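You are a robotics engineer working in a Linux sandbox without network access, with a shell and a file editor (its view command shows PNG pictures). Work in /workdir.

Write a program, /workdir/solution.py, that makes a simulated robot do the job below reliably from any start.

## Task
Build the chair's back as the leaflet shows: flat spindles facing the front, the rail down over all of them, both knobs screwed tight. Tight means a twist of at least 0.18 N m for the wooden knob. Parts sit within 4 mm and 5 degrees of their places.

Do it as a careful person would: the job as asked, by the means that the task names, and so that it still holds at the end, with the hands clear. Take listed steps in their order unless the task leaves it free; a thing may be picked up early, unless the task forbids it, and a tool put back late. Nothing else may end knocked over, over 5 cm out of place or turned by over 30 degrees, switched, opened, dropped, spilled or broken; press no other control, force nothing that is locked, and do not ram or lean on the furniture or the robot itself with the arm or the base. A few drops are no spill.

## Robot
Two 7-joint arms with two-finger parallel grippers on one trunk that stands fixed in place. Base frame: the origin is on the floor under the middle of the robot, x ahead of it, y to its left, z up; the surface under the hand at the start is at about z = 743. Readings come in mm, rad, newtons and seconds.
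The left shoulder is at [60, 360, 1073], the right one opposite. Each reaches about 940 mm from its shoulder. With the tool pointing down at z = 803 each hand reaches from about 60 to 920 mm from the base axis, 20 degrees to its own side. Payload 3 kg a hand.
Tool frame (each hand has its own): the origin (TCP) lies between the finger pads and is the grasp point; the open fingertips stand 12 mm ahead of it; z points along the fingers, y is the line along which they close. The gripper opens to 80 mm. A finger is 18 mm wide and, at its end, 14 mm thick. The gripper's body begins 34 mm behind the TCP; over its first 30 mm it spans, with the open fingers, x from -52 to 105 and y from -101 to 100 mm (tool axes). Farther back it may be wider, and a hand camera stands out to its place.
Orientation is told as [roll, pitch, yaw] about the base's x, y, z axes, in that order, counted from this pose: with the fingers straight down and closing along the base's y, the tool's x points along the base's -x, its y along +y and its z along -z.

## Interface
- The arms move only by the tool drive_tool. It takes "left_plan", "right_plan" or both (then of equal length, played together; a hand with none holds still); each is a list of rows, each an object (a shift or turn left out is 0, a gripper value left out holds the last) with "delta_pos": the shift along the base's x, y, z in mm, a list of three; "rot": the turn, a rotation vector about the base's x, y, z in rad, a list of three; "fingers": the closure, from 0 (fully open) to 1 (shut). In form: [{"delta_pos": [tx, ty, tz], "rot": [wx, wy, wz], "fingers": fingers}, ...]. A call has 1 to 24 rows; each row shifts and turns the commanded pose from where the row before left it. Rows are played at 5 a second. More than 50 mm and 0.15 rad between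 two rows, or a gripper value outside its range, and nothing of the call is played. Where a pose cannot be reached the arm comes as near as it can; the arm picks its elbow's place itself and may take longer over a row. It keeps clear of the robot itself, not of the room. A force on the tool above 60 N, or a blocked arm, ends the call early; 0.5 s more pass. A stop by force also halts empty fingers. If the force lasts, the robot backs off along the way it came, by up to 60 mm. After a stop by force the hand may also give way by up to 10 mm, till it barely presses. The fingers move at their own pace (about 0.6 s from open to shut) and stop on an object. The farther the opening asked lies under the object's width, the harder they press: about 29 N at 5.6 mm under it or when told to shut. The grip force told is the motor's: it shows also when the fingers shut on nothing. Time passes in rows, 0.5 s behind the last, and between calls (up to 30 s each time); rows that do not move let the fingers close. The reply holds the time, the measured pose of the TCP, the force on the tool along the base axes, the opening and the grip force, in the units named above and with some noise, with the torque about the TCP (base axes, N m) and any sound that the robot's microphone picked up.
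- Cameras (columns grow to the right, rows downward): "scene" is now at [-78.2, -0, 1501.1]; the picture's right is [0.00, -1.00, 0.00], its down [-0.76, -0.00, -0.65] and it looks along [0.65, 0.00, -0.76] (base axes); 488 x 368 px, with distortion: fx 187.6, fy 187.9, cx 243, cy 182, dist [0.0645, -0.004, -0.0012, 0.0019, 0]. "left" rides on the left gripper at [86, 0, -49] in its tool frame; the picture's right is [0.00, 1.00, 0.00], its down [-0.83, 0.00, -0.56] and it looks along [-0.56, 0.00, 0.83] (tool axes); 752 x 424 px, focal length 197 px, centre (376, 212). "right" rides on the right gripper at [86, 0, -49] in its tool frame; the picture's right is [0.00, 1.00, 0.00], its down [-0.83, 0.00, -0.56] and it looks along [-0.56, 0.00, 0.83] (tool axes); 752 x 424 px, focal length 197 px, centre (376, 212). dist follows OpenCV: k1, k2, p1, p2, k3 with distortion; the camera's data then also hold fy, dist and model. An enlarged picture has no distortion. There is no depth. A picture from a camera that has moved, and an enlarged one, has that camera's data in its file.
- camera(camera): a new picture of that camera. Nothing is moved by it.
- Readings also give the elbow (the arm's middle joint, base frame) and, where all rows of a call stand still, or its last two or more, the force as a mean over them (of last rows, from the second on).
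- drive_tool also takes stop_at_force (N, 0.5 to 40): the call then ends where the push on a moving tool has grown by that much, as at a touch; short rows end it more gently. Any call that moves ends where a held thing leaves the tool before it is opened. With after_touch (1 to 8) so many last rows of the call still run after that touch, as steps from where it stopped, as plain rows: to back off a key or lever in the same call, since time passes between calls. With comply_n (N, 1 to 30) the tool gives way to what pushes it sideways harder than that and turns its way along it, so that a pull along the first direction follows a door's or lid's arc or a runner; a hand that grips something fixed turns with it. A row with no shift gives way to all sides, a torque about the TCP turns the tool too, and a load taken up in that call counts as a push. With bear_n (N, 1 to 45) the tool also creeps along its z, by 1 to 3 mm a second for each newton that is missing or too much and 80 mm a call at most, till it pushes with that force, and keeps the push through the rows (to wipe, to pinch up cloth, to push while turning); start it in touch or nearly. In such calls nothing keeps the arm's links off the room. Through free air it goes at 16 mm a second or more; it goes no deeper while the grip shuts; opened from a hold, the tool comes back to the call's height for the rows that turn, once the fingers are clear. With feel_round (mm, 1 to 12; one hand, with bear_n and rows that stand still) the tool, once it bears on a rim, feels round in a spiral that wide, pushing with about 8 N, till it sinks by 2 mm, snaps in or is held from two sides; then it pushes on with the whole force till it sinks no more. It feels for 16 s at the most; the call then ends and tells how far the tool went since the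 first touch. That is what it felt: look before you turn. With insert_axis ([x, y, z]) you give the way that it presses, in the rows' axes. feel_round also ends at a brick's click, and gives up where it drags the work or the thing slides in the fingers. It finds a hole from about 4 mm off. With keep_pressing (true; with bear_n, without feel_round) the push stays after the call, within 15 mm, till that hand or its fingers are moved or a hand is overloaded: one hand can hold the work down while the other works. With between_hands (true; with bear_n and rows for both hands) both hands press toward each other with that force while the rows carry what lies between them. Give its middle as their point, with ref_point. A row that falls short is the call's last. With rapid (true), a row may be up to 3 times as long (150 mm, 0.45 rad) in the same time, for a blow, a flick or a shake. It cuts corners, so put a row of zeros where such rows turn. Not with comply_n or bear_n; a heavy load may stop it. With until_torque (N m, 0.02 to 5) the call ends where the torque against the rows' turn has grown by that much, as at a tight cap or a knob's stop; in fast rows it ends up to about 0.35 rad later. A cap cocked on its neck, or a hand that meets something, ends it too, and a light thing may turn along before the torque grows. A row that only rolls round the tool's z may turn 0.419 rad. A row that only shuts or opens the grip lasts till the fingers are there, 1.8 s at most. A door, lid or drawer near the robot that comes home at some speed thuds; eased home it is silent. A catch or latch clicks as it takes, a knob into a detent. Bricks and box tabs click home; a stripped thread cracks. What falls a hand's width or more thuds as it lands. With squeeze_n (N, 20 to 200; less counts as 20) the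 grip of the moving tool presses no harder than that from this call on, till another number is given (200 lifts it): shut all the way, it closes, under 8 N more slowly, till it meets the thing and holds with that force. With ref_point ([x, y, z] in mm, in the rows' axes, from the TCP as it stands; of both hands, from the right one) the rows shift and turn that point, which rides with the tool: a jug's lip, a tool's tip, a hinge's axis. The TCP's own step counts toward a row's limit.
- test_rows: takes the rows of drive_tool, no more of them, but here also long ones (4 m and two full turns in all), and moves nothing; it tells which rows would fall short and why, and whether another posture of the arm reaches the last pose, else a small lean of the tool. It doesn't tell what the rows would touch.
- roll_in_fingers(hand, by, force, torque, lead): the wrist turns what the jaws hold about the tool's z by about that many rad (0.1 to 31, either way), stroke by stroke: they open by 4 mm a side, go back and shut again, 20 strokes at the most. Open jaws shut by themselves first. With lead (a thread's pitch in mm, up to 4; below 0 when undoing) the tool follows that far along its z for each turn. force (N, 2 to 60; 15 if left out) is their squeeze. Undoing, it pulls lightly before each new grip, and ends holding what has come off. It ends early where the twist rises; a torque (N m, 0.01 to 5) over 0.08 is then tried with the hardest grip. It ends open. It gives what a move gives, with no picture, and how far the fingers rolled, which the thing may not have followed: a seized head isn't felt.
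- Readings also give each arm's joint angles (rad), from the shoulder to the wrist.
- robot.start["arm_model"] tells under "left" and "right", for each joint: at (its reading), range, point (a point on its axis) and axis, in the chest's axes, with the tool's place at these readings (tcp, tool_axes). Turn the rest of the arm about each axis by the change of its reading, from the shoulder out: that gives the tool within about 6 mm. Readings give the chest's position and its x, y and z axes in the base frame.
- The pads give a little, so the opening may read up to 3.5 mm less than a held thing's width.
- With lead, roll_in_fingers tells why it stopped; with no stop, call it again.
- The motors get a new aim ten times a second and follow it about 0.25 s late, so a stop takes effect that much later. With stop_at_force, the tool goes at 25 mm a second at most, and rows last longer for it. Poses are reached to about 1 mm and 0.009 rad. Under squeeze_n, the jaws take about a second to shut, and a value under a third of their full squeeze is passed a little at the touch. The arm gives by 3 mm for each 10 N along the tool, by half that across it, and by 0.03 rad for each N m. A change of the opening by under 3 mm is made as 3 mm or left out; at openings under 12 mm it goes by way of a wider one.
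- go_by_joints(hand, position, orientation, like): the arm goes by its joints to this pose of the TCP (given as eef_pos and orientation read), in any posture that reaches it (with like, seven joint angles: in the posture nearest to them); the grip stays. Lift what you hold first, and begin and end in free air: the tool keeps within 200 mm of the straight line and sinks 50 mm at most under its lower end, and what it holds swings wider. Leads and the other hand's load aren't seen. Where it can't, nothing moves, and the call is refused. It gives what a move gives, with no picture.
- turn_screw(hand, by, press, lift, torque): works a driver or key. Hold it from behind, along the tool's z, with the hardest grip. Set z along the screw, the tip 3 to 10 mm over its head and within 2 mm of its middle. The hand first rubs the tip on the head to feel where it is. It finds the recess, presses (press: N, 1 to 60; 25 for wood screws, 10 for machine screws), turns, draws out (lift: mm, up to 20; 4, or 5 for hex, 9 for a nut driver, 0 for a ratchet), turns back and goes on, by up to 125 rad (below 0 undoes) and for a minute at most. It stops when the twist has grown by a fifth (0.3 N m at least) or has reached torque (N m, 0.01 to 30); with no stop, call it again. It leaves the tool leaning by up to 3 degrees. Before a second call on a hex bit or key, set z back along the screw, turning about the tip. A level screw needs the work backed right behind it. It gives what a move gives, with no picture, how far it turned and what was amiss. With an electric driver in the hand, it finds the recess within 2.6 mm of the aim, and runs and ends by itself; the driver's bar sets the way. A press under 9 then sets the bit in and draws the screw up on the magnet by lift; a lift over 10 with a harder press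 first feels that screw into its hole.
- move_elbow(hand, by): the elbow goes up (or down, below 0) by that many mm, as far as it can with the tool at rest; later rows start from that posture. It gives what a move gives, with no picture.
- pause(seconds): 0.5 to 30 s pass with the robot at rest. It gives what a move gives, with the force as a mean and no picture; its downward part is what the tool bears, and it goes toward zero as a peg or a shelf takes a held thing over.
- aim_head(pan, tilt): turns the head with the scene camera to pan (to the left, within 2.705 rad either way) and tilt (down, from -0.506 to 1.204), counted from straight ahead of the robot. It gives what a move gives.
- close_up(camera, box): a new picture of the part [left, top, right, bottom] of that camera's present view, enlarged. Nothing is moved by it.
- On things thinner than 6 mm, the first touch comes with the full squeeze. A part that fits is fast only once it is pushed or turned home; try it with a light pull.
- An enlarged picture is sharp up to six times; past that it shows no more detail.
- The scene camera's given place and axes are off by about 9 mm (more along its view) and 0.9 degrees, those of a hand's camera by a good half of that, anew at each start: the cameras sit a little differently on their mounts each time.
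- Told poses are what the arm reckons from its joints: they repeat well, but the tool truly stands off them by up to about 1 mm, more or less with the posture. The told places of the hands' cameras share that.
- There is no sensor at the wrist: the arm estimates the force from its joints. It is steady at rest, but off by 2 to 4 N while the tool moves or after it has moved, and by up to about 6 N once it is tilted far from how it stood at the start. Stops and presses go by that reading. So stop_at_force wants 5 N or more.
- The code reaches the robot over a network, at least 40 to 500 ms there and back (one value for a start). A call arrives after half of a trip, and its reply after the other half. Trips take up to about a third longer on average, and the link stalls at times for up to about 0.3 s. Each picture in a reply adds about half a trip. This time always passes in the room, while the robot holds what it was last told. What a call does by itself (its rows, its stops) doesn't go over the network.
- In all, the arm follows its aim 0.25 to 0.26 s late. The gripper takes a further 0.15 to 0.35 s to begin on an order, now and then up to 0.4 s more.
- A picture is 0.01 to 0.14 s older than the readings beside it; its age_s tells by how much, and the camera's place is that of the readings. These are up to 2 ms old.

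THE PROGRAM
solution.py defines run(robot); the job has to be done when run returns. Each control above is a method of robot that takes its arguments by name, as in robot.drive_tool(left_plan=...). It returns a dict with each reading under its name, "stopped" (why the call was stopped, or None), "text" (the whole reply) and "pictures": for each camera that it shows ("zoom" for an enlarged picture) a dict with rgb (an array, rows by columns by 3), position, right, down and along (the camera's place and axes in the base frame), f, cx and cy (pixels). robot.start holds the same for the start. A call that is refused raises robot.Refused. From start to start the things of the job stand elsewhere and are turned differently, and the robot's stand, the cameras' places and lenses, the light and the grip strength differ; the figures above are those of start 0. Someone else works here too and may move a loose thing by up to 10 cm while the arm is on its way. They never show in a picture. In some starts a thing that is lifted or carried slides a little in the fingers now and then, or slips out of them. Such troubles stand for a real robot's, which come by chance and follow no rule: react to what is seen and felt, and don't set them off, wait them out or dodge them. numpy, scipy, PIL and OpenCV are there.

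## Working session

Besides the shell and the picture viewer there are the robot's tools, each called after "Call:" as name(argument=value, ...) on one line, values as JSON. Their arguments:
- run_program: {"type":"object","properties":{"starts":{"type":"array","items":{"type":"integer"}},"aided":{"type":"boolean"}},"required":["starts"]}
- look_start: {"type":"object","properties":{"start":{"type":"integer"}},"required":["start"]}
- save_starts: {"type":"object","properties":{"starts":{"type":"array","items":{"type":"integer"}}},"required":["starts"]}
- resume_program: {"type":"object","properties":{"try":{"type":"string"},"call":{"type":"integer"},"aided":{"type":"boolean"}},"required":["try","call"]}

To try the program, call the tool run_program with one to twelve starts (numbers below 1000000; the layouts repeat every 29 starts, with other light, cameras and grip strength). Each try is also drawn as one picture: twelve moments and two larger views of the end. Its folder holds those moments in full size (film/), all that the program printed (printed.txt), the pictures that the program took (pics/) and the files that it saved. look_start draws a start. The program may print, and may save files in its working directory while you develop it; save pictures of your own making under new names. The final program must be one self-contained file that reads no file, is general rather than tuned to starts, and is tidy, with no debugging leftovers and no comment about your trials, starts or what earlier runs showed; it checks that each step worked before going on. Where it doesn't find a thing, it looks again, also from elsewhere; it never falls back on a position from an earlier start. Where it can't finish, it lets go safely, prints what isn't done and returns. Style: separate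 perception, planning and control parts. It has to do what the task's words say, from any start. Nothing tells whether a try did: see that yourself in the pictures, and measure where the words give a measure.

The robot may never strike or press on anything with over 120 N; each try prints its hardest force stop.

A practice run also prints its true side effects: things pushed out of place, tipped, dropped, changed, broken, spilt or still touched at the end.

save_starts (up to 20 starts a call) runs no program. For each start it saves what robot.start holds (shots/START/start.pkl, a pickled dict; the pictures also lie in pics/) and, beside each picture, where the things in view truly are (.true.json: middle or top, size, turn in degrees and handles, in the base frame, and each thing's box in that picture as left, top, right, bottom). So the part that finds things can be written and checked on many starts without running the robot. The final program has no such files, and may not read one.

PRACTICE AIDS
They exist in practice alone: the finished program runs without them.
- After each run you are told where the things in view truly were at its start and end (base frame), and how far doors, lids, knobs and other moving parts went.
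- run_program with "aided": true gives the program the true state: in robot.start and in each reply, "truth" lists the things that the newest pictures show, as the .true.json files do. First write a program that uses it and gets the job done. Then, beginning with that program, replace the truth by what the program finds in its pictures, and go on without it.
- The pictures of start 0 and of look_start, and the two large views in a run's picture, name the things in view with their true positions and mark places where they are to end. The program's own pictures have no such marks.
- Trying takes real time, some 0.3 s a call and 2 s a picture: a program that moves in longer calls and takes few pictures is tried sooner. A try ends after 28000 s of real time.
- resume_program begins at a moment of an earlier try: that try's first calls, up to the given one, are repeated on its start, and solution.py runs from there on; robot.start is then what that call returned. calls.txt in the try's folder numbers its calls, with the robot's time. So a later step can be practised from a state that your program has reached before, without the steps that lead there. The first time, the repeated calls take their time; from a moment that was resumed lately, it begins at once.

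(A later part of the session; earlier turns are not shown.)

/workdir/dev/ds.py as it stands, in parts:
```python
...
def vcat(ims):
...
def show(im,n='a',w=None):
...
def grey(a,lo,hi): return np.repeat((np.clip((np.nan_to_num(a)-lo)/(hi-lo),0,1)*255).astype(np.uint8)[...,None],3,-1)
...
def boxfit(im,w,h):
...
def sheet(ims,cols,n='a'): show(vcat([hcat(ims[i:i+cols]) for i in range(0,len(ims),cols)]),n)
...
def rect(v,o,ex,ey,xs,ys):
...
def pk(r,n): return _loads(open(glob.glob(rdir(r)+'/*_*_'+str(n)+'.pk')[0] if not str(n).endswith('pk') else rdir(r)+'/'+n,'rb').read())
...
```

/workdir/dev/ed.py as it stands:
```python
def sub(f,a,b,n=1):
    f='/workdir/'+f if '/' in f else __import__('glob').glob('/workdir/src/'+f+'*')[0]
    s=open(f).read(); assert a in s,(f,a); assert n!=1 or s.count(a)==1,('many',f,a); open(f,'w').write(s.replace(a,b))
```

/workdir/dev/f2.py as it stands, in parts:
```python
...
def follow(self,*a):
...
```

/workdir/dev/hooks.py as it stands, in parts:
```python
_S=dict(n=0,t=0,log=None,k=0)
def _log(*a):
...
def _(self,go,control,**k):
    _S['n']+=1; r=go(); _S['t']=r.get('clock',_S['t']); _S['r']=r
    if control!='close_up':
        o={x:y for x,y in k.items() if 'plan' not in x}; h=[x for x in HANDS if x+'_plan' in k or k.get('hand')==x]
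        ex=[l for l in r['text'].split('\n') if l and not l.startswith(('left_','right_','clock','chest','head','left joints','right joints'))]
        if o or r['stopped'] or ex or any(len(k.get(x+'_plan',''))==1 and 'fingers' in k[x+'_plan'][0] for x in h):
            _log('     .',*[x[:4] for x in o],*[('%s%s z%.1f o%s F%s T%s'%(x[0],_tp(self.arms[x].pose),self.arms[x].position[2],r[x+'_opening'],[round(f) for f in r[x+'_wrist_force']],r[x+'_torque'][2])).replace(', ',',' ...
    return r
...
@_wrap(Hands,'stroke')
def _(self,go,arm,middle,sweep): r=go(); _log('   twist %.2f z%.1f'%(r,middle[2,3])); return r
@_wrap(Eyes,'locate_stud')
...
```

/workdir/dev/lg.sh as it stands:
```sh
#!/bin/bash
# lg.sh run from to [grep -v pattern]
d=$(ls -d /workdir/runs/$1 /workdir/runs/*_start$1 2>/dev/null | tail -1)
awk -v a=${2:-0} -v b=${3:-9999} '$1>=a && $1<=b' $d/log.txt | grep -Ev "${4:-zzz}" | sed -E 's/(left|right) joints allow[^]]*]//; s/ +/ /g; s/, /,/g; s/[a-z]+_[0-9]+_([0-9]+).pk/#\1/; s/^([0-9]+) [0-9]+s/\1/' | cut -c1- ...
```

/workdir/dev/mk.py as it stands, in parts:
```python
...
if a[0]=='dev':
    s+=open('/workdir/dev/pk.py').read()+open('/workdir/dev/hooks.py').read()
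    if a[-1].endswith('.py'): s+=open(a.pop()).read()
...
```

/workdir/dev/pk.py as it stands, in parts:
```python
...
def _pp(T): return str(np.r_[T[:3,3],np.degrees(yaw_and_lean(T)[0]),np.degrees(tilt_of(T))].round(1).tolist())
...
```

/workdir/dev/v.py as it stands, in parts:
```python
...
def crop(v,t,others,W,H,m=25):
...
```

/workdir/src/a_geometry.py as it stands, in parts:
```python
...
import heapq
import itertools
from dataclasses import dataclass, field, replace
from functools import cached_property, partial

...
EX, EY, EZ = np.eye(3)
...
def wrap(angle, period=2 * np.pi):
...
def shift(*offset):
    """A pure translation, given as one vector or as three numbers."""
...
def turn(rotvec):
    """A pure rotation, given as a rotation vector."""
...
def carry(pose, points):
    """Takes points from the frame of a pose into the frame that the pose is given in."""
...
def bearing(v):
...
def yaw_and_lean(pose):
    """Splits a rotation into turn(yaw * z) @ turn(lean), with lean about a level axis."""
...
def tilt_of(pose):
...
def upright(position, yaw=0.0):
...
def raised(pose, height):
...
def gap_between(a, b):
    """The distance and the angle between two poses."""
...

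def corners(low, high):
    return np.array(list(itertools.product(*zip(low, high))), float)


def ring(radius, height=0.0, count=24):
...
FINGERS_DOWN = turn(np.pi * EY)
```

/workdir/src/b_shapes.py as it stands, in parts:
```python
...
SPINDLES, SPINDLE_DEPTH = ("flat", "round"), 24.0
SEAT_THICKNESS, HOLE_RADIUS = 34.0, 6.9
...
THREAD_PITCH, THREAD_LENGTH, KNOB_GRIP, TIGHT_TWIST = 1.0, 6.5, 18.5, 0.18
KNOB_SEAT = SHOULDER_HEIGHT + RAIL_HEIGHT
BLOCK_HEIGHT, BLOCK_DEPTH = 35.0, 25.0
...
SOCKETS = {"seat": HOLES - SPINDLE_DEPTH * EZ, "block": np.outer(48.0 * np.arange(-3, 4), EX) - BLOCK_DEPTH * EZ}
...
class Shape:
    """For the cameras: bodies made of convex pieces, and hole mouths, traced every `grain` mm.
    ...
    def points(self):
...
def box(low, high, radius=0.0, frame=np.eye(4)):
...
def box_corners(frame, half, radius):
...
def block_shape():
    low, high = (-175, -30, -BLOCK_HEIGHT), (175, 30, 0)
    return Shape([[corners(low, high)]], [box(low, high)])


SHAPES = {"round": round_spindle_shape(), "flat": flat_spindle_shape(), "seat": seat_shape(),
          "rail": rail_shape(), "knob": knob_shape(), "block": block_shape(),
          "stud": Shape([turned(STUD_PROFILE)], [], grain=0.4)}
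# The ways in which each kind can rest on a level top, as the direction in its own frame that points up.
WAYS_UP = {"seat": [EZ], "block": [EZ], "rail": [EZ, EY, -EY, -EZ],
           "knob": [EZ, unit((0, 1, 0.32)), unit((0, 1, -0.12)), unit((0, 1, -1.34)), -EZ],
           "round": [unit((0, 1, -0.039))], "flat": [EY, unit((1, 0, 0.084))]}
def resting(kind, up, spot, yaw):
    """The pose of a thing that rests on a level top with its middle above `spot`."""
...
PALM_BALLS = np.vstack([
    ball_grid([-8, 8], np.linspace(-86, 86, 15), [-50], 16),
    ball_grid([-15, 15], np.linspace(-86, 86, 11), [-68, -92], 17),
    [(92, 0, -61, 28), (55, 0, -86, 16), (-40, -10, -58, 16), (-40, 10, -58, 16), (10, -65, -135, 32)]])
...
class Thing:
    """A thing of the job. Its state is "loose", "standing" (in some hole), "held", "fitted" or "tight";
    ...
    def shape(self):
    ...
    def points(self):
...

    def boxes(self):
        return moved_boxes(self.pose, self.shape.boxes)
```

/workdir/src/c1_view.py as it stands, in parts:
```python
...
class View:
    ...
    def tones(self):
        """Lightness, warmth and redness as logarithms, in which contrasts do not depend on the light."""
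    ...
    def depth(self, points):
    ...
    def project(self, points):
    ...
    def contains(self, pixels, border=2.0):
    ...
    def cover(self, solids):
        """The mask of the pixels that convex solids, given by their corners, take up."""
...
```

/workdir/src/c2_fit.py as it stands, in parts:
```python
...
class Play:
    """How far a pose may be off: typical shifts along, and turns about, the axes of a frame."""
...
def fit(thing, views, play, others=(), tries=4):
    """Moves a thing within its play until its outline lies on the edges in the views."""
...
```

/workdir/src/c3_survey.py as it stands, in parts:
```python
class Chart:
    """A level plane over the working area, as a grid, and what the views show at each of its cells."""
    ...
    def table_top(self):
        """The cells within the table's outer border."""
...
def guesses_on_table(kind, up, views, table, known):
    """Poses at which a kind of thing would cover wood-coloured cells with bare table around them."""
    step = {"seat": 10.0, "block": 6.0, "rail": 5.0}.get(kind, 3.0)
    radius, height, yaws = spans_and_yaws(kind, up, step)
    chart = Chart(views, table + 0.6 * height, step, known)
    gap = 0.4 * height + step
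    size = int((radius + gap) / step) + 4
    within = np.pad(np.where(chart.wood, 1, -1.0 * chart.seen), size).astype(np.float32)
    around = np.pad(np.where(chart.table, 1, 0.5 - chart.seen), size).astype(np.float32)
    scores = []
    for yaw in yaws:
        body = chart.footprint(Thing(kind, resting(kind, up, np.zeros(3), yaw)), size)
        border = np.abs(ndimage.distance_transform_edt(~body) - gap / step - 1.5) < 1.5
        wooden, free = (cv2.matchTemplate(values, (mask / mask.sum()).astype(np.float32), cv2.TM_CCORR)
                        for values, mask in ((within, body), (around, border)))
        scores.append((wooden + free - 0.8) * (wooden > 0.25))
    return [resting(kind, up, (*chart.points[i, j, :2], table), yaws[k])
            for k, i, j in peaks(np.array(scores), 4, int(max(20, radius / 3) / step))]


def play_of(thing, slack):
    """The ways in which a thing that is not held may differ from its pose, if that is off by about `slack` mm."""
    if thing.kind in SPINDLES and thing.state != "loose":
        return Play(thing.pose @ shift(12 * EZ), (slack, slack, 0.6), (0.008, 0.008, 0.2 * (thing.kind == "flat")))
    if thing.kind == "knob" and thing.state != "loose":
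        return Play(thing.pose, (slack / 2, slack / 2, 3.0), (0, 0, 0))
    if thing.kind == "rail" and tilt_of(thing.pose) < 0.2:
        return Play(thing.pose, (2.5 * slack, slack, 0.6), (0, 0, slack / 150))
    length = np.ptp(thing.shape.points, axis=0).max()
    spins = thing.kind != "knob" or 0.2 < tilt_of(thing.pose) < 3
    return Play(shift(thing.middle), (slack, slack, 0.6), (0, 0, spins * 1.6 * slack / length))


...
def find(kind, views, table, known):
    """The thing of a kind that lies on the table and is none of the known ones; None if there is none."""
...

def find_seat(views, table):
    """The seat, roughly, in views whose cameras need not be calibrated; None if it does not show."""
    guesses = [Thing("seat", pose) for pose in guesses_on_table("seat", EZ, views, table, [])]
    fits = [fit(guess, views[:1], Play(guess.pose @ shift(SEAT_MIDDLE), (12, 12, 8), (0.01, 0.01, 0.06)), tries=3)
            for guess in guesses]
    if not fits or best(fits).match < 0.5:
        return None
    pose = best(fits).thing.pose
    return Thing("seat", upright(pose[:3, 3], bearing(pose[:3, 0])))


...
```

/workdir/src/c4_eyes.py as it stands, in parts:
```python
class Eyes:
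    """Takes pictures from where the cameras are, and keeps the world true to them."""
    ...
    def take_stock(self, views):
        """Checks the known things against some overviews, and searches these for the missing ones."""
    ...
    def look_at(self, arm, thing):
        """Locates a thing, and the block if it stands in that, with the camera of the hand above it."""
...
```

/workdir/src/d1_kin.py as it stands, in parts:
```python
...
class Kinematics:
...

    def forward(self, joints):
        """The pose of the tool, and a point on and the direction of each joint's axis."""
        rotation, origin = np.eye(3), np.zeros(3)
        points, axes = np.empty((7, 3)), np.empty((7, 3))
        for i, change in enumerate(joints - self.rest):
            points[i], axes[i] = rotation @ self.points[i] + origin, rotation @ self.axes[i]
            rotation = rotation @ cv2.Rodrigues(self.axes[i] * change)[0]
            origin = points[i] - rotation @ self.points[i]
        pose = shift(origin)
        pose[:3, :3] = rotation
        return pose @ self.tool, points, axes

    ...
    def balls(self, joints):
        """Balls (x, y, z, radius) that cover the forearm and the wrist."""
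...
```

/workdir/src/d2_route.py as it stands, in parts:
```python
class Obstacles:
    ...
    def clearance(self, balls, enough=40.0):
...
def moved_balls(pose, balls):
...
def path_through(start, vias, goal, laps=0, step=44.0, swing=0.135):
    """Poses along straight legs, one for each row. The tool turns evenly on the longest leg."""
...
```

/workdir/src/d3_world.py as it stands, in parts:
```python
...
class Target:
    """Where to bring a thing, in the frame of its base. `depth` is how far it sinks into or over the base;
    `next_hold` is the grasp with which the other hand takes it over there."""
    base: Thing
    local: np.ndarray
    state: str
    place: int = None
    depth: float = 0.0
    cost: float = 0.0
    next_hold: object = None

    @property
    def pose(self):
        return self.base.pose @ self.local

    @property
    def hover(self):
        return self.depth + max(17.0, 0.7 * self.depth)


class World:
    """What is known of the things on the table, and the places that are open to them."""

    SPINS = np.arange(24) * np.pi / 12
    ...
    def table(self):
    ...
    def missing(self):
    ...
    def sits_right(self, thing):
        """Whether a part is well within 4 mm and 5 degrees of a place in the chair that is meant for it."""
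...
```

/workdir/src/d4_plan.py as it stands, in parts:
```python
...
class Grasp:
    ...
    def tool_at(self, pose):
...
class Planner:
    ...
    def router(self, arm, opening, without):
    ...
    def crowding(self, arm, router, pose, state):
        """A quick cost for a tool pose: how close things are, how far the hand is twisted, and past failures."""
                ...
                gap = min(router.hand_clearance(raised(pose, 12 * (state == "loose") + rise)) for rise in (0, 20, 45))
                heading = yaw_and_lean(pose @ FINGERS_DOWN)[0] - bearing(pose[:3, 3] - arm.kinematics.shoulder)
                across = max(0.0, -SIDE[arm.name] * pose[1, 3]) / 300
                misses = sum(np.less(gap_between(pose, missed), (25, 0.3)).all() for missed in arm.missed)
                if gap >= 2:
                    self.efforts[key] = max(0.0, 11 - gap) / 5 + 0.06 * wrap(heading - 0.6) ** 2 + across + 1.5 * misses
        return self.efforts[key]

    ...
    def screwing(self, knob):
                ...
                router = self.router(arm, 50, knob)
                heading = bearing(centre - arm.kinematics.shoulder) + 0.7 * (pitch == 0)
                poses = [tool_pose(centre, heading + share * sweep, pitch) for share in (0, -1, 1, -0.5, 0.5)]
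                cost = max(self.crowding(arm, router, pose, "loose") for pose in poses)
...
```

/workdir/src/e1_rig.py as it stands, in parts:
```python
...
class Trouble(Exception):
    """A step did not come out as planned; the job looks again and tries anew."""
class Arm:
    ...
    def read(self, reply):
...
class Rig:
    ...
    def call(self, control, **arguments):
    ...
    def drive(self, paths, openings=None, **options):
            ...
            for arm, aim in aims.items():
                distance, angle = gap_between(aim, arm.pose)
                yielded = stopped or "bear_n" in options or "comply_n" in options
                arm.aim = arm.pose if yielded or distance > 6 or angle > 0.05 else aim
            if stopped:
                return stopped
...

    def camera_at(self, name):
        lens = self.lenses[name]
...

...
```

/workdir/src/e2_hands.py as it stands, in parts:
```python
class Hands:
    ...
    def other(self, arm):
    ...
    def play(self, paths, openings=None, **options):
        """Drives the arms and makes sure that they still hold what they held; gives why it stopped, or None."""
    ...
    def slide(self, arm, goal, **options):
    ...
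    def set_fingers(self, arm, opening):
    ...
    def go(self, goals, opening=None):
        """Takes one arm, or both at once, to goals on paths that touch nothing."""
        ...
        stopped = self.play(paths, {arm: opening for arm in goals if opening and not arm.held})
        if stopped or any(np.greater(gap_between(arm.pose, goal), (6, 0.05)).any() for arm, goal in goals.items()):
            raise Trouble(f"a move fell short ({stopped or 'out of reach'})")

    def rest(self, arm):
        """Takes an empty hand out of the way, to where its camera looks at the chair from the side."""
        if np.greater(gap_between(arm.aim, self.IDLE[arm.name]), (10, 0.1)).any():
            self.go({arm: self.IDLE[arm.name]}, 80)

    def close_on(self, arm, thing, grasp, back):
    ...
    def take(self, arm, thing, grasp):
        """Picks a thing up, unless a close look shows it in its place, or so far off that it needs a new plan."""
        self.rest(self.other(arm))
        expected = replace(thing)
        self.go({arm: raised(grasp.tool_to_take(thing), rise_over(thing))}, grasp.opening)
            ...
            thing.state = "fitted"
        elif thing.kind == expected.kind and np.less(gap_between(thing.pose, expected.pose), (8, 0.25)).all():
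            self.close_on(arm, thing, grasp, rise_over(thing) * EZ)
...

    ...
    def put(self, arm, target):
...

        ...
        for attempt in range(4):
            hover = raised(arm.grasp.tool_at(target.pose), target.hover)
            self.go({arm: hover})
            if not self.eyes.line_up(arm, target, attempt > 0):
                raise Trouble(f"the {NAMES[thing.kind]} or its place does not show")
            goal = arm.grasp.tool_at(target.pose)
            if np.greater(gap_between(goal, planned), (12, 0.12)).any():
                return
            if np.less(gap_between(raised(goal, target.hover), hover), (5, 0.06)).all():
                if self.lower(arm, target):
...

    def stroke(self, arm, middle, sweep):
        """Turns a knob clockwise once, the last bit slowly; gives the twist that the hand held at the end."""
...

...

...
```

View /workdir/view/a.png

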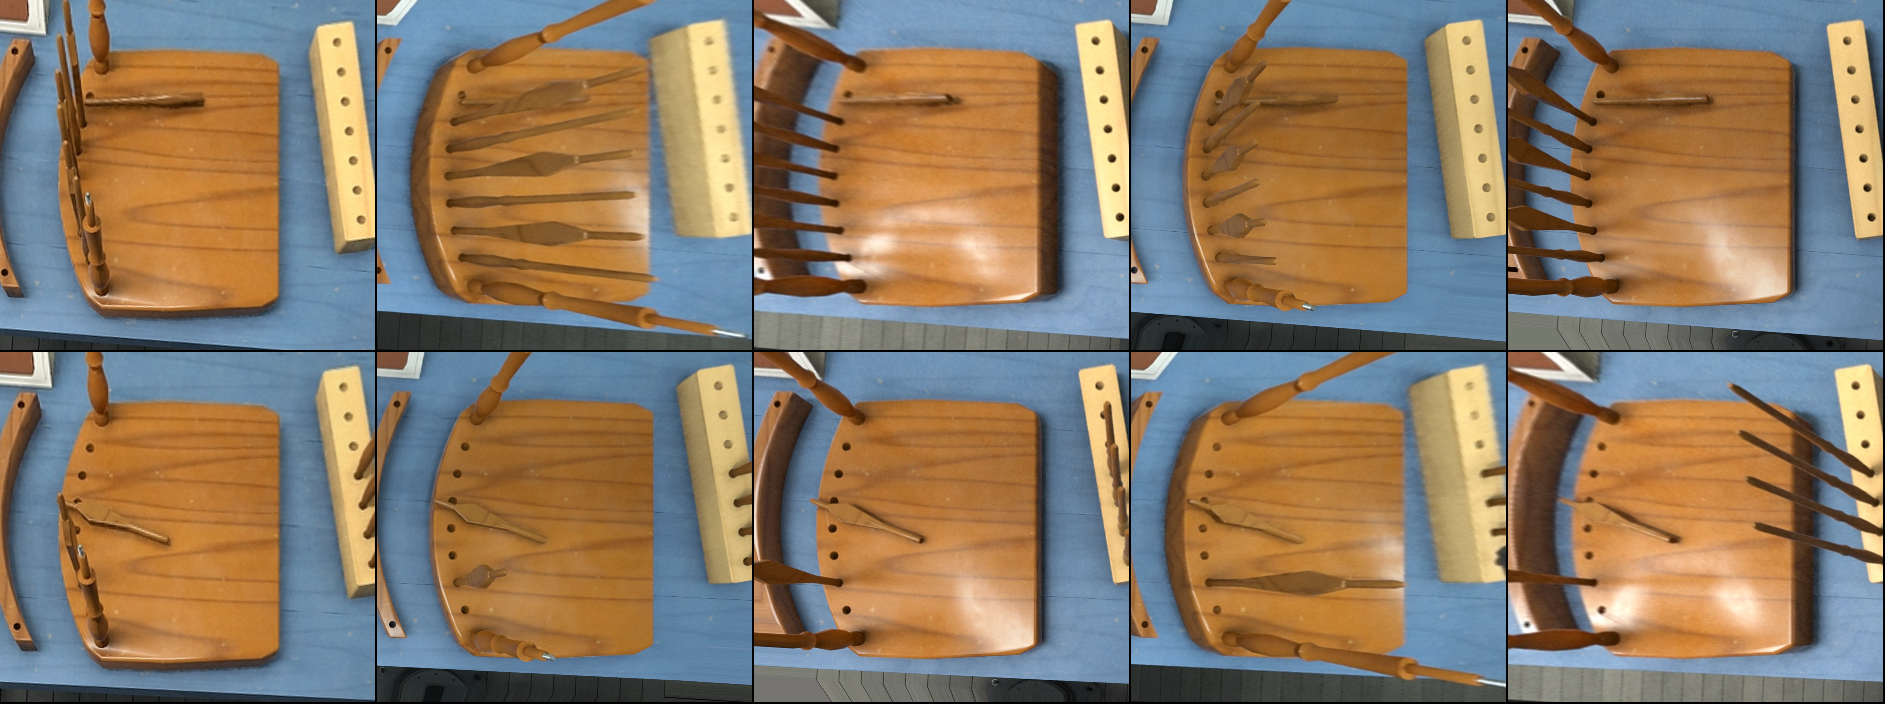

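```bash
cd /workdir && python3 - <<'E'
exec(open('dev/ed.py').read())
sub('d1','''    def forward(self, joints):''','''    def easy_heading(self, position):
        """The heading of the tool at which the last joint is in the middle of its range."""
        return bearing(position - self.shoulder) + np.sign(self.axes[6, 2]) * (self.low[6] + self.high[6]) / 2

    def forward(self, joints):''')
sub('d4','''                heading = yaw_and_lean(pose @ FINGERS_DOWN)[0] - bearing(pose[:3, 3] - arm.kinematics.shoulder)
''','''                gap = min(gap, router.obstacles.clearance(moved_balls(pose, PALM_BALLS)))
                twist = wrap(yaw_and_lean(pose @ FINGERS_DOWN)[0] - arm.kinematics.easy_heading(pose[:3, 3]))
''')
sub('d4','0.06 * wrap(heading - 0.6) ** 2','0.06 * twist ** 2')
sub('d4','''                heading = bearing(centre - arm.kinematics.shoulder) + 0.7 * (pitch == 0)
''','''                heading = bearing(centre - arm.kinematics.shoulder) if pitch else arm.kinematics.easy_heading(centre)
''')
sub('d3','''        return self.depth + max(17.0, 0.7 * self.depth)
''','''        return self.depth + max(17.0, 0.7 * self.depth)

    def lookout(self, kind, grasp):
        """The pose from which the hand's camera sees both its load and the place; a knob would hide its stud."""
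        return raised(grasp.tool_at(self.pose), self.hover) @ shift(-20 * EZ * (kind == "knob"))
''')
sub('e2','''            hover = raised(arm.grasp.tool_at(target.pose), target.hover)
            self.go({arm: hover})
''','''            hover = target.lookout(thing.kind, arm.grasp)
            self.go({arm: hover})
''')
sub('e2','''            goal = arm.grasp.tool_at(target.pose)
            if np.greater(gap_between(goal, planned), (12, 0.12)).any():
                return
            if np.less(gap_between(raised(goal, target.hover), hover), (5, 0.06)).all():''','''            if not is_near(arm.grasp.tool_at(target.pose), planned, 12, 0.12):
                return
            if is_near(target.lookout(thing.kind, arm.grasp), hover, 5, 0.06):''')
sub('a_','''def corners(''','''def is_near(a, b, distance, angle):
    return bool(np.less(gap_between(a, b), (distance, angle)).all())


def corners(''')
sub('e2','any(np.greater(gap_between(arm.pose, goal), (6, 0.05)).any() for arm, goal in goals.items())','not all(is_near(arm.pose, goal, 6, 0.05) for arm, goal in goals.items())')
sub('e2','np.less(gap_between(thing.pose, expected.pose), (8, 0.25)).all()','is_near(thing.pose, expected.pose, 8, 0.25)')
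sub('d4','np.less(gap_between(pose, missed), (25, 0.3)).all()','is_near(pose, missed, 25, 0.3)')
sub('e1','''                distance, angle = gap_between(aim, arm.pose)
                yielded = stopped or "bear_n" in options or "comply_n" in options
                arm.aim = arm.pose if yielded or distance > 6 or angle > 0.05 else aim
''','''                yielded = stopped or "bear_n" in options or not is_near(aim, arm.pose, 6, 0.05)
                arm.aim = arm.pose if yielded else aim
''')
sub('e1','''    def camera_at(self, name):''','''    def unwind(self, arm):
        """Brings an arm back to its usual posture, with the elbow up, while the tool ends where it is."""
        chain = arm.kinematics
        postures = chain.follow(path_through(chain.tool, [], arm.aim), chain.rest)
        orientation = Rotation.from_matrix((arm.aim @ FINGERS_DOWN)[:3, :3]).as_euler("xyz")
        with suppress(Trouble):
            self.call("go_by_joints", hand=arm.name, position=arm.aim[:3, 3].tolist(),
                      orientation=orientation.tolist(), like=(postures or [chain.rest])[-1].tolist())
        arm.aim = arm.pose

    def camera_at(self, name):''')
sub('e1','''    def boxes(self):
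        """Rounded boxes around the forearm''','''    @property
    def is_wound_up(self):
        return abs(self.joints[2]) > 1.0

    def boxes(self):
        """Rounded boxes around the forearm''')
sub('a_','import itertools\n','import itertools\nfrom contextlib import suppress\n')
sub('e2','''        if np.greater(gap_between(arm.aim, self.IDLE[arm.name]), (10, 0.1)).any():
            self.go({arm: self.IDLE[arm.name]}, 80)
''','''        if not is_near(arm.aim, self.IDLE[arm.name], 10, 0.1):
            self.go({arm: self.IDLE[arm.name]}, 80)
        if arm.is_wound_up:
            self.rig.unwind(arm)

    def get_ready(self, arm):
        """Makes room for an empty hand to work, and sees that its arm starts from an easy posture."""
        self.rest(self.other(arm))
        if arm.is_wound_up:
            self.rest(arm)
''')
sub('e2','''        self.rest(self.other(arm))
        expected''','''        self.get_ready(arm)
        expected''')
s=open('src/e2_hands.py').read(); i=s.index('    def stroke(')
s=s[:i]+'''    def stroke(self, arm, middle, sweep, pace, **options):
        """Grips a knob and turns it clockwise by `pace` a row; gives how far it went and the twist held at the end."""
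        def sweeping(first, last, step):
            angles = np.linspace(first, last, int(abs(last - first) / step) + 2)[1:]
            return [upright(middle[:3, 3], angle) @ shift(-middle[:3, 3]) @ middle for angle in angles]

        def angle():
            return bearing((arm.aim @ inverse(middle))[:3, 0])

        fastest = 0.38 if tilt_of(middle @ FINGERS_DOWN) < 0.1 else 0.14
        pace = min(pace, fastest)
        self.play({arm: sweeping(angle(), sweep, fastest)}, rapid=True)
        self.set_fingers(arm, 0)
        gripped = arm.opening > 24
        self.play({arm: [raised(pose, -THREAD_PITCH) for pose in sweeping(sweep, -sweep, pace)]}, rapid=True, **options)
        loaded = arm.torque[2]
        self.set_fingers(arm, 42)
        if not gripped:
            raise Trouble("the knob is not between the fingers")
        return sweep - angle(), loaded - arm.torque[2]

    def nip_up(self, arm, middle):
        """Turns a knob on in short, slow strokes; tells whether it ends tight. The pads may slip on a tight one."""
        twists = []
        while len(twists) < 8:
            twists.append(self.stroke(arm, middle, 0.08, 0.04)[1])
            if len(twists) >= 2 and np.mean(twists[-2:]) > 1.8 * TIGHT_TWIST:
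                return True
            if len(twists) >= 3 and np.mean(twists[-3:]) < 0.4 * TIGHT_TWIST:
                return False
        return np.mean(twists[-5:]) > TIGHT_TWIST

    def screw(self, arm, knob, middle, sweep):
        """Turns a knob down its thread, more gently near the end, until it is tight."""
        self.get_ready(arm)
        self.go({arm: raised(middle, 45)}, 42)
        if not self.eyes.look_at(arm, knob):
            raise Trouble("the knob is not on its stud")
        middle = shift(carry(knob.pose, KNOB_GRIP * EZ) - middle[:3, 3]) @ middle
        travel = knob.pose[2, 3] - self.world.seat.pose[2, 3] - KNOB_SEAT
        self.slide(arm, middle, stop_at_force=10)
        advance, tight = 0.0, False
        while not tight and advance < travel + 4 * THREAD_PITCH:
            pose = raised(middle, -min(advance, travel))
            pace = 0.38 if advance < travel - 2 * THREAD_PITCH else 0.14
            angle, twist = self.stroke(arm, pose, sweep, pace, until_torque=0.3 + 0.25 * pace)
            advance += THREAD_PITCH * max(angle, 0.5) / (2 * np.pi)
            if angle < 2 * sweep - 0.05 or twist > TIGHT_TWIST or advance > travel + THREAD_PITCH:
                tight = self.nip_up(arm, pose)
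        self.slide(arm, raised(arm.aim, 50))
        knob.pose, knob.state = raised(knob.pose, -min(advance, travel)), "tight"
        if not (tight and self.eyes.look_at(arm, knob) and self.world.sits_right(knob)):
            knob.state = "fitted"
            raise Trouble("the knob has not come tight")
'''
open('src/e2_hands.py','w').write(s)
sub('dev/hooks.py','''def _(self,go,arm,middle,sweep): r=go(); _log('   twist %.2f z%.1f'%(r,middle[2,3])); return r''','''def _(self,go,arm,middle,*a,**k): _S['q']=1; r=go(); _S['q']=0; _log('   twist %.2f/%.2f'%r); return r''')
sub('dev/hooks.py',"    if control!='close_up':","    if control!='close_up' and not (_S.get('q') and not r['stopped'] and 'heard' not in r['text']):")
sub('b_','''    return Shape([[corners(low, high)]], [box(low, high)])''','''    mouths = [(foot + BLOCK_DEPTH * EZ, HOLE_RADIUS) for foot in SOCKETS["block"]]
    return Shape([[corners(low, high)]], [box(low, high)], mouths=mouths)''')
E
cat > dev/g2.py <<'E'
exec(open('/workdir/dev/ds.py').read())
_,vs,w=pk('015_start9',16)
known=[w.seat]
for k in ('block','rail'): known.append(find(k,vs,w.table,known))
for up in WAYS_UP['knob']:
    for g in guesses_on_table('knob',up,vs,w.table,known):
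        t=Thing('knob',g); f=fit(t,vs,play_of(t,5.0),known,3); print(up.round(1),t.middle.round(),f.thing.middle.round(),round(f.match,2),f.count)
c=Chart(vs,w.table+17,3.0,known); i,j=((np.array([500,585])-c.LOW)/3).astype(int)
for r in range(i-16,i+17): print(''.join('#' if c.wood[r,q] else '.' if c.table[r,q] else 'o' if c.seen[r,q] else ' ' for q in range(j-22,j+23)))
E
python3 dev/g2.py; bash dev/lg.sh 015_start9 0 60 '  \.'|head -20
```

```text
[0. 0. 1.] [514. 611. 749.] [514. 611. 749.] 0.91 934
[0.  1.  0.3] [514. 611. 750.] [514. 611. 750.] 0.6 741
[0.  1.  0.3] [511. 611. 750.] [514. 612. 750.] 0.6 713
[0.  1.  0.3] [514. 608. 750.] [514. 611. 750.] 0.59 698
[0.  1.  0.3] [511. 608. 750.] [514. 611. 750.] 0.69 1023
[ 0.   1.  -0.1] [514. 608. 750.] [514. 611. 749.] 0.71 903
[ 0.   1.  -0.1] [511. 611. 750.] [514. 611. 750.] 0.6 747
[ 0.   1.  -0.1] [514. 608. 750.] [514. 612. 749.] 0.61 725
[ 0.   1.  -0.1] [514. 611. 750.] [514. 611. 750.] 0.66 677
[-0. -0. -1.] [514. 611. 749.] [514. 611. 751.] 0.78 941
   ..........................................
   ..........................................
  ...........................................
  ...........................................
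 ............................................
 ............................................
 ............................................
.............................................
.............................................
.............................................
.............................................
.............................................
.............................................
.............................................
.............................................
.............................................
..............................ooo............
............................o###ooo..........
...........................o######oo.........
...........................########oo........
...........................#########o........
..........................o#########o........
..........................o#########o........
...........................#########o........
...........................o########.........
............................o######..........
..............................ooo...........o
...........................................o#
...........................................##
...........................................##
..........................................o##
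...........................................##
...........................................##
21 calibrate True (13,0.62) [528.2,25.1,769.1,-179.2,0.0] #1
31 follow True 0.81/1925 [0.0,-0.1,0.5,0.0,0.0,0.0]
40 follow True 0.78/3349 [-0.5,0.1,-0.3,0.0,0.0,0.0]
40 stock None missing ['knob','knob'] sel bll fls1 fls2 ros3 ros4 ros5 ros6 ral fll #2 25cpu
40 se[528.6,25.2,769.4,-179.2,0.0] bl[451.2,-92.0,769.0,168.6,0.0] ra[523.1,484.5,734.3,170.3,0.0] fl[773.7,97.9,740.5,44.0,90.0]
49 follow True 0.78/4673 [0.2,-0.0,0.1,0.0,0.0,-0.1]
49 locate block True 0.89/1316 [-0.0,0.2,-0.0,0.0,0.0,0.0] OV
49 locate rail True 0.84/1759 [0.1,0.0,0.0,0.0,0.0,-0.0] OV
49 locate flat True 0.86/1306 [-0.8,0.4,-1.0,0.0,0.1,0.0] OV
49 stock None missing ['knob'] sel bll fls1 fls2 ros3 ros4 ros5 ros6 ral fll knl #3 19cpu
49 se[528.4,25.2,769.4,-179.2,0.0] bl[451.2,-92.2,769.0,168.7,0.0] ra[523.0,484.5,734.3,170.3,0.0] fl[772.5,98.0,740.8,44.1,90.0] kn[512.5,597.0,751.8,173.4,96.8]
58 follow True 0.77/5665 [-0.1,0.1,0.0,0.0,0.0,0.0]
58 locate block True 0.87/1576 [-0.0,-0.0,0.0,0.0,0.0,0.1] OV
58 locate rail True 0.85/2040 [-0.0,-0.1,0.1,0.0,0.0,0.0] OV
58 locate flat True 0.86/1672 [-0.1,-0.1,0.1,0.0,-0.0,-0.0] OV
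58 locate knob True 0.64/1563 [-0.2,-0.5,-0.0,0.0,0.0,-0.0] OV
58 stock None missing ['knob'] sel bll fls1 fls2 ros3 ros4 ros5 ros6 ral fll knl #4 17cpu
58 se[528.5,25.2,769.5,-179.2,0.0] bl[451.2,-92.1,769.0,168.7,0.0] ra[523.1,484.5,734.4,170.3,0.0] fl[772.4,97.9,740.7,44.1,90.0] kn[512.6,596.9,751.3,173.4,96.8]
58 TAKE right flat standing block 1 [545,-110,922,111,0,0] at 177 w 9.0
```

```bash
cd /workdir && cat > dev/g2.py <<'E'
exec(open('/workdir/dev/ds.py').read())
_,vs,w=pk('015_start9',3)
known=[w.seat]; ims=[]
c=Chart(vs,w.table+17,3.0,known); i,j=((np.array([520,630])-c.LOW)/3).astype(int)
def pic(c): return cv2.resize(np.dstack([c.wood*255,c.seen*90,c.table*255]).astype(np.uint8)[i-25:i+25,j-25:j+25],None,fx=4,fy=4,interpolation=0)
for v in vs: ims.append(vcat([pic(Chart([v],w.table+17,3.0,known)),rect(v,c.points[i,j],EY,EX,np.arange(-75,75,.75),np.arange(-75,75,.75))]))
ims.append(pic(c)); sheet(ims,8)
E
python3 dev/g2.py
```

```text
(no output)
```

View /workdir/view/a.png

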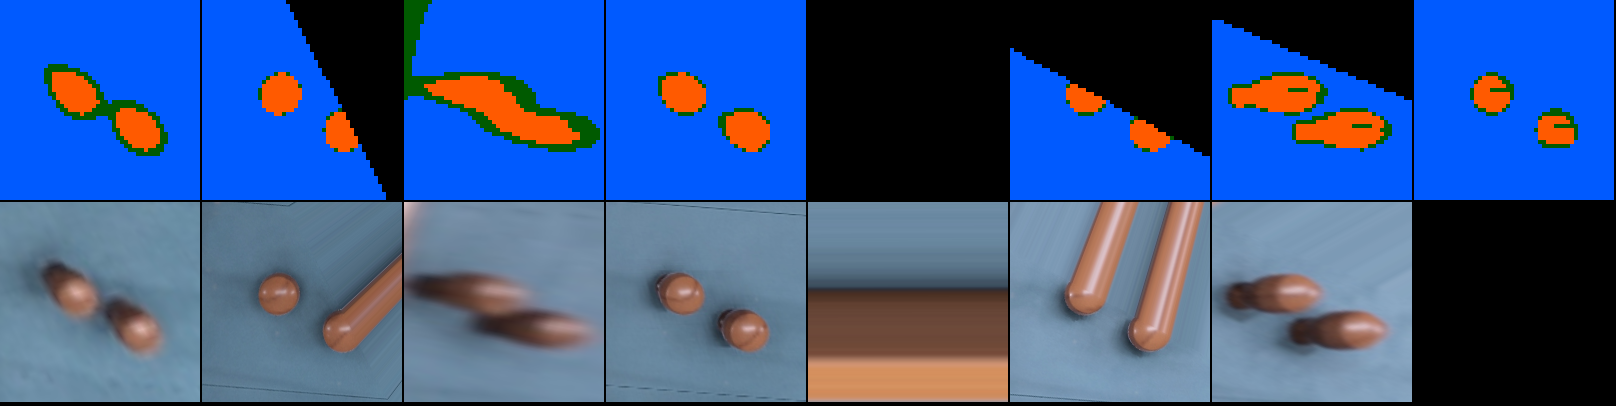

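```bash
cd /workdir && python3 - <<'E'
exec(open('dev/ed.py').read())
sub('c3','np.where(chart.wood, 1, -1.0 * chart.seen)','np.where(chart.wood, 1, -0.3 * chart.seen - 0.7 * chart.table)')
sub('c3','(wooden + free - 0.8) * (wooden > 0.25)','(wooden + free - 0.7) * (wooden > 0.15)')
sub('c3','''def play_of(thing, slack):''','''def novelty(view, seat, known):
    """How surely each pixel shows wood that is none of the known things, from 0 to 1; NaN where it cannot tell.

    On the tops of the seat and the block, wood shows only by edges that are sharper than the grain."""
    tops, slabs, busy = [], [], [box_corners(*blind) for blind in view.blinds]
    for thing in known:
        pieces = thing.pieces()
        if thing.kind in SOCKETS:
            slabs.append(pieces.pop(0))
            tops.append(slabs[-1][slabs[-1][:, 2] > slabs[-1][:, 2].mean()])
        busy += pieces + [carry(thing.pose, centre + ring(radius)) for centre, radius in thing.shape.mouths]
    scale = view.focal / np.linalg.norm(seat.middle - view.eye)
    border = np.ones((2 * int(3 + 3 * scale) + 1,) * 2, np.uint8)
    plain = cv2.erode(view.cover(tops) * (1 - view.cover(busy)), border) > 0
    bare = cv2.erode(1 - view.cover(slabs + busy), border) > 0
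    slope = np.sqrt(sum((change ** 2).sum(-1) for change in np.gradient(view.tones, axis=(0, 1))))
    grain = np.percentile(slope[plain], 80) + 1e-3 if plain.any() else 1.0
    edges, share = (cv2.GaussianBlur(image.astype(np.float32), (0, 0), 3.5 * scale)
                    for image in (plain * np.clip(slope / grain / 1.5 - 1, 0, 1), plain))
    wood = np.clip(view.tones[..., 1] / 0.3 - 0.3, 0, 1)
    return np.where(plain, np.minimum(2.5 * edges / (share + 0.01), 1), np.where(bare, wood, np.nan))


class Traces:
    """The space above the table as a grid, with how well the views agree that there is unknown wood in each cell."""

    STEP, LAYERS = 5.0, 24

    def __init__(self, views, seat, known, clutter):
        chart = Chart(views, seat.pose[2, 3] - SEAT_THICKNESS, self.STEP, known)
        self.origin = chart.points[0, 0]
        area = chart.table_top()
        for frame, half, _ in clutter:
            area &= np.any(np.abs(chart.points - frame[:3, 3])[..., :2] > half[:2] + 10, -1)
        points = chart.points[area][:, None] + np.outer(self.STEP * np.arange(self.LAYERS), EZ)
        total, count = np.zeros((2, *points.shape[:2]))
        for view in views:
            pixels = view.project(points)
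            seen = view.contains(pixels) & (view.depth(points) > 50)
            columns, rows = np.rint(pixels[seen]).astype(int).T
            values = novelty(view, seat, known)[rows, columns]
            total[seen] += np.nan_to_num(np.log(0.03 + values))
            count[seen] += ~np.isnan(values)
        self.grid = np.zeros((*area.shape, self.LAYERS), np.float32)
        self.grid[area] = np.exp((total - 1.5) / (count + 0.5))

    def likeliest(self, kind, rng):
        """The pose at which a kind of part takes up most of the traces, which are then wiped; None if none is left."""
        points = SHAPES[kind].balls[:, :3] + (corners((-6,) * 3, (6,) * 3) if kind == "knob" else 0)
        points = points - SHAPES[kind].middle
        seeds = np.argwhere(self.grid > 0.3) * self.STEP
        if len(seeds) == 0:
            return None
        count = 20000
        turns = Rotation.from_euler("xyz", rng.normal(size=(count, 3)) * (9, 0.25, 9))
        turns = turns * Rotation.from_rotvec(np.pi / 2 * EY * (kind in SPINDLES))
        middles = rng.choice(seeds, count) - turns.apply(rng.choice(points, count))
        for spread in (12, 8, 4, 2, 0):
            cells = (middles[..., None] + turns.as_matrix() @ points.T).transpose(1, 0, 2) / self.STEP
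            ranks = np.argsort(-ndimage.map_coordinates(self.grid, cells, order=1).mean(1))
            leaders = np.repeat(ranks[:30], 100)
            middles = middles[leaders] + spread * rng.normal(size=(len(leaders), 3)) * rng.random((len(leaders), 3))
            turns = Rotation.from_rotvec(spread / 150 * rng.normal(size=(len(leaders), 3))) * turns[leaders]
        for i, j in np.rint(cells[:2, ranks[0]].T).astype(int):
            self.grid[max(0, i - 3):i + 4, max(0, j - 3):j + 4] = 0
        return shift(self.origin + middles[0]) @ turn(turns[0].as_rotvec()) @ shift(-SHAPES[kind].middle)


def likenesses(thing, floor):
    """A loose part in the poses that fill about the same space: a knob on each face, a spindle either way round."""
    middle = thing.shape.middle
    if thing.kind == "knob":
        poses = [resting("knob", up, (*thing.middle[:2], floor), yaw) for up in WAYS_UP["knob"]
                 for yaw in np.arange(1 if abs(up[2]) > 0.99 else 6) * np.pi / 3]
    else:
        level = np.arctan2(-thing.pose[2, 0], thing.pose[2, 1])
        spins = level + np.arange(4) * np.pi / 4 if thing.kind == "flat" else [0.0]
        poses = [thing.pose @ shift(middle) @ turn(spin * EZ) @ turn(flip * EY) @ shift(-middle)
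                 for spin in spins for flip in (0, np.pi)]
    return [replace(thing, pose=pose) for pose in poses if thing.kind != "rail" or pose[2, 2] > -0.5]


def play_of(thing, slack):''')
sub('c3','''    if thing.kind == "rail" and tilt_of(thing.pose) < 0.2:
''','''    if min(np.linalg.norm(thing.pose[2, :3] - up) for up in WAYS_UP[thing.kind]) > 1e-3:
        turns = (0.03, 0.006, 0.006) if thing.kind == "rail" else (0.008, 0.008, 0.05 * (thing.kind == "flat"))
        shifts = (2.5, 1, 1) if thing.kind == "rail" else (0.7, 0.7, 2.5)
        return Play(thing.pose @ shift(thing.shape.middle), slack * np.array(shifts), slack * np.array(turns))
    if thing.kind == "rail":
''')
sub('c3','''def find_seat(''','''def find_stray(kind, views, seat, known, clutter):
    """A part that has fallen, however it lies or leans; None if it does not show."""
    traces, rng = Traces(views, seat, known, clutter), np.random.default_rng(0)
    floors = seat.pose[2, 3] - np.array([0, SEAT_THICKNESS])
    for _ in range(4):
        pose = traces.likeliest(kind, rng)
        if pose is None:
            break
        rough = Thing(kind, pose)
        guesses = likenesses(rough, floors[np.argmin(np.abs(floors + 14 - rough.middle[2]))])
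        found = best(fit(guess, views, play_of(guess, 5.0), known, 2) for guess in guesses)
        if found.match > 0.5:
            return found.thing
    return None


def find_seat(''')
sub('b_','"rail": [EZ, EY, -EY, -EZ],','"rail": [EZ],')
E
cat > dev/g3.py <<'E'
__name__='x'
exec(open('/workdir/dev/v.py').read())
ims=[];im2=[]
_b=best
def best(f):
    f=list(f); print('   ',[round(x.match,2) for x in f]); return _b(f) 
for r,n,sp,kind in (('015_start0',35,None,'round'),('012_start0',75,upright((486,164.2,778),np.radians(3.4)),'flat')):
    _,vs,w=pk(r,n)
    best,_b2=_b,best
    if sp is not None: w.seat.pose=sp; w.things=[w.seat]
    Eyes(None,w).take_stock(vs); print(w.missing())
    t=time.time(); T=Traces(vs,w.seat,w.things,w.clutter); print(time.time()-t)
    ims+=[boxfit(grey(np.nan_to_num(novelty(v,w.seat,w.things),nan=-.3),-.3,1),500,300) for v in vs[:3]]+[boxfit(grey(T.grid.max(2)[::-1,::-1],0,1),500,300)]
    f=find_stray(kind,vs,w.seat,w.things,w.clutter); print(f and _pp(f.pose),time.time()-t)
    if f: print(fit(f,vs,play_of(f,1),w.things).match,f.points[:,2].min()-w.seat.pose[2,3]); im2+=[crop(v,f,w.things,500,300) for v in vs[:4]]
sheet(ims+im2,4)
E
python3 dev/g3.py
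```

```text
['round']
0.7573037147521973
[608.6, 140.1, 759.3, 172.8, 83.3] 2.242335557937622
0.5949784676896206 -24.567784259942414
['flat', 'flat']
0.8658320903778076
[472.5, 14.5, 787.0, 76.4, 104.9] 3.1766574382781982
0.7360548370575256 -42.58880962037938
```

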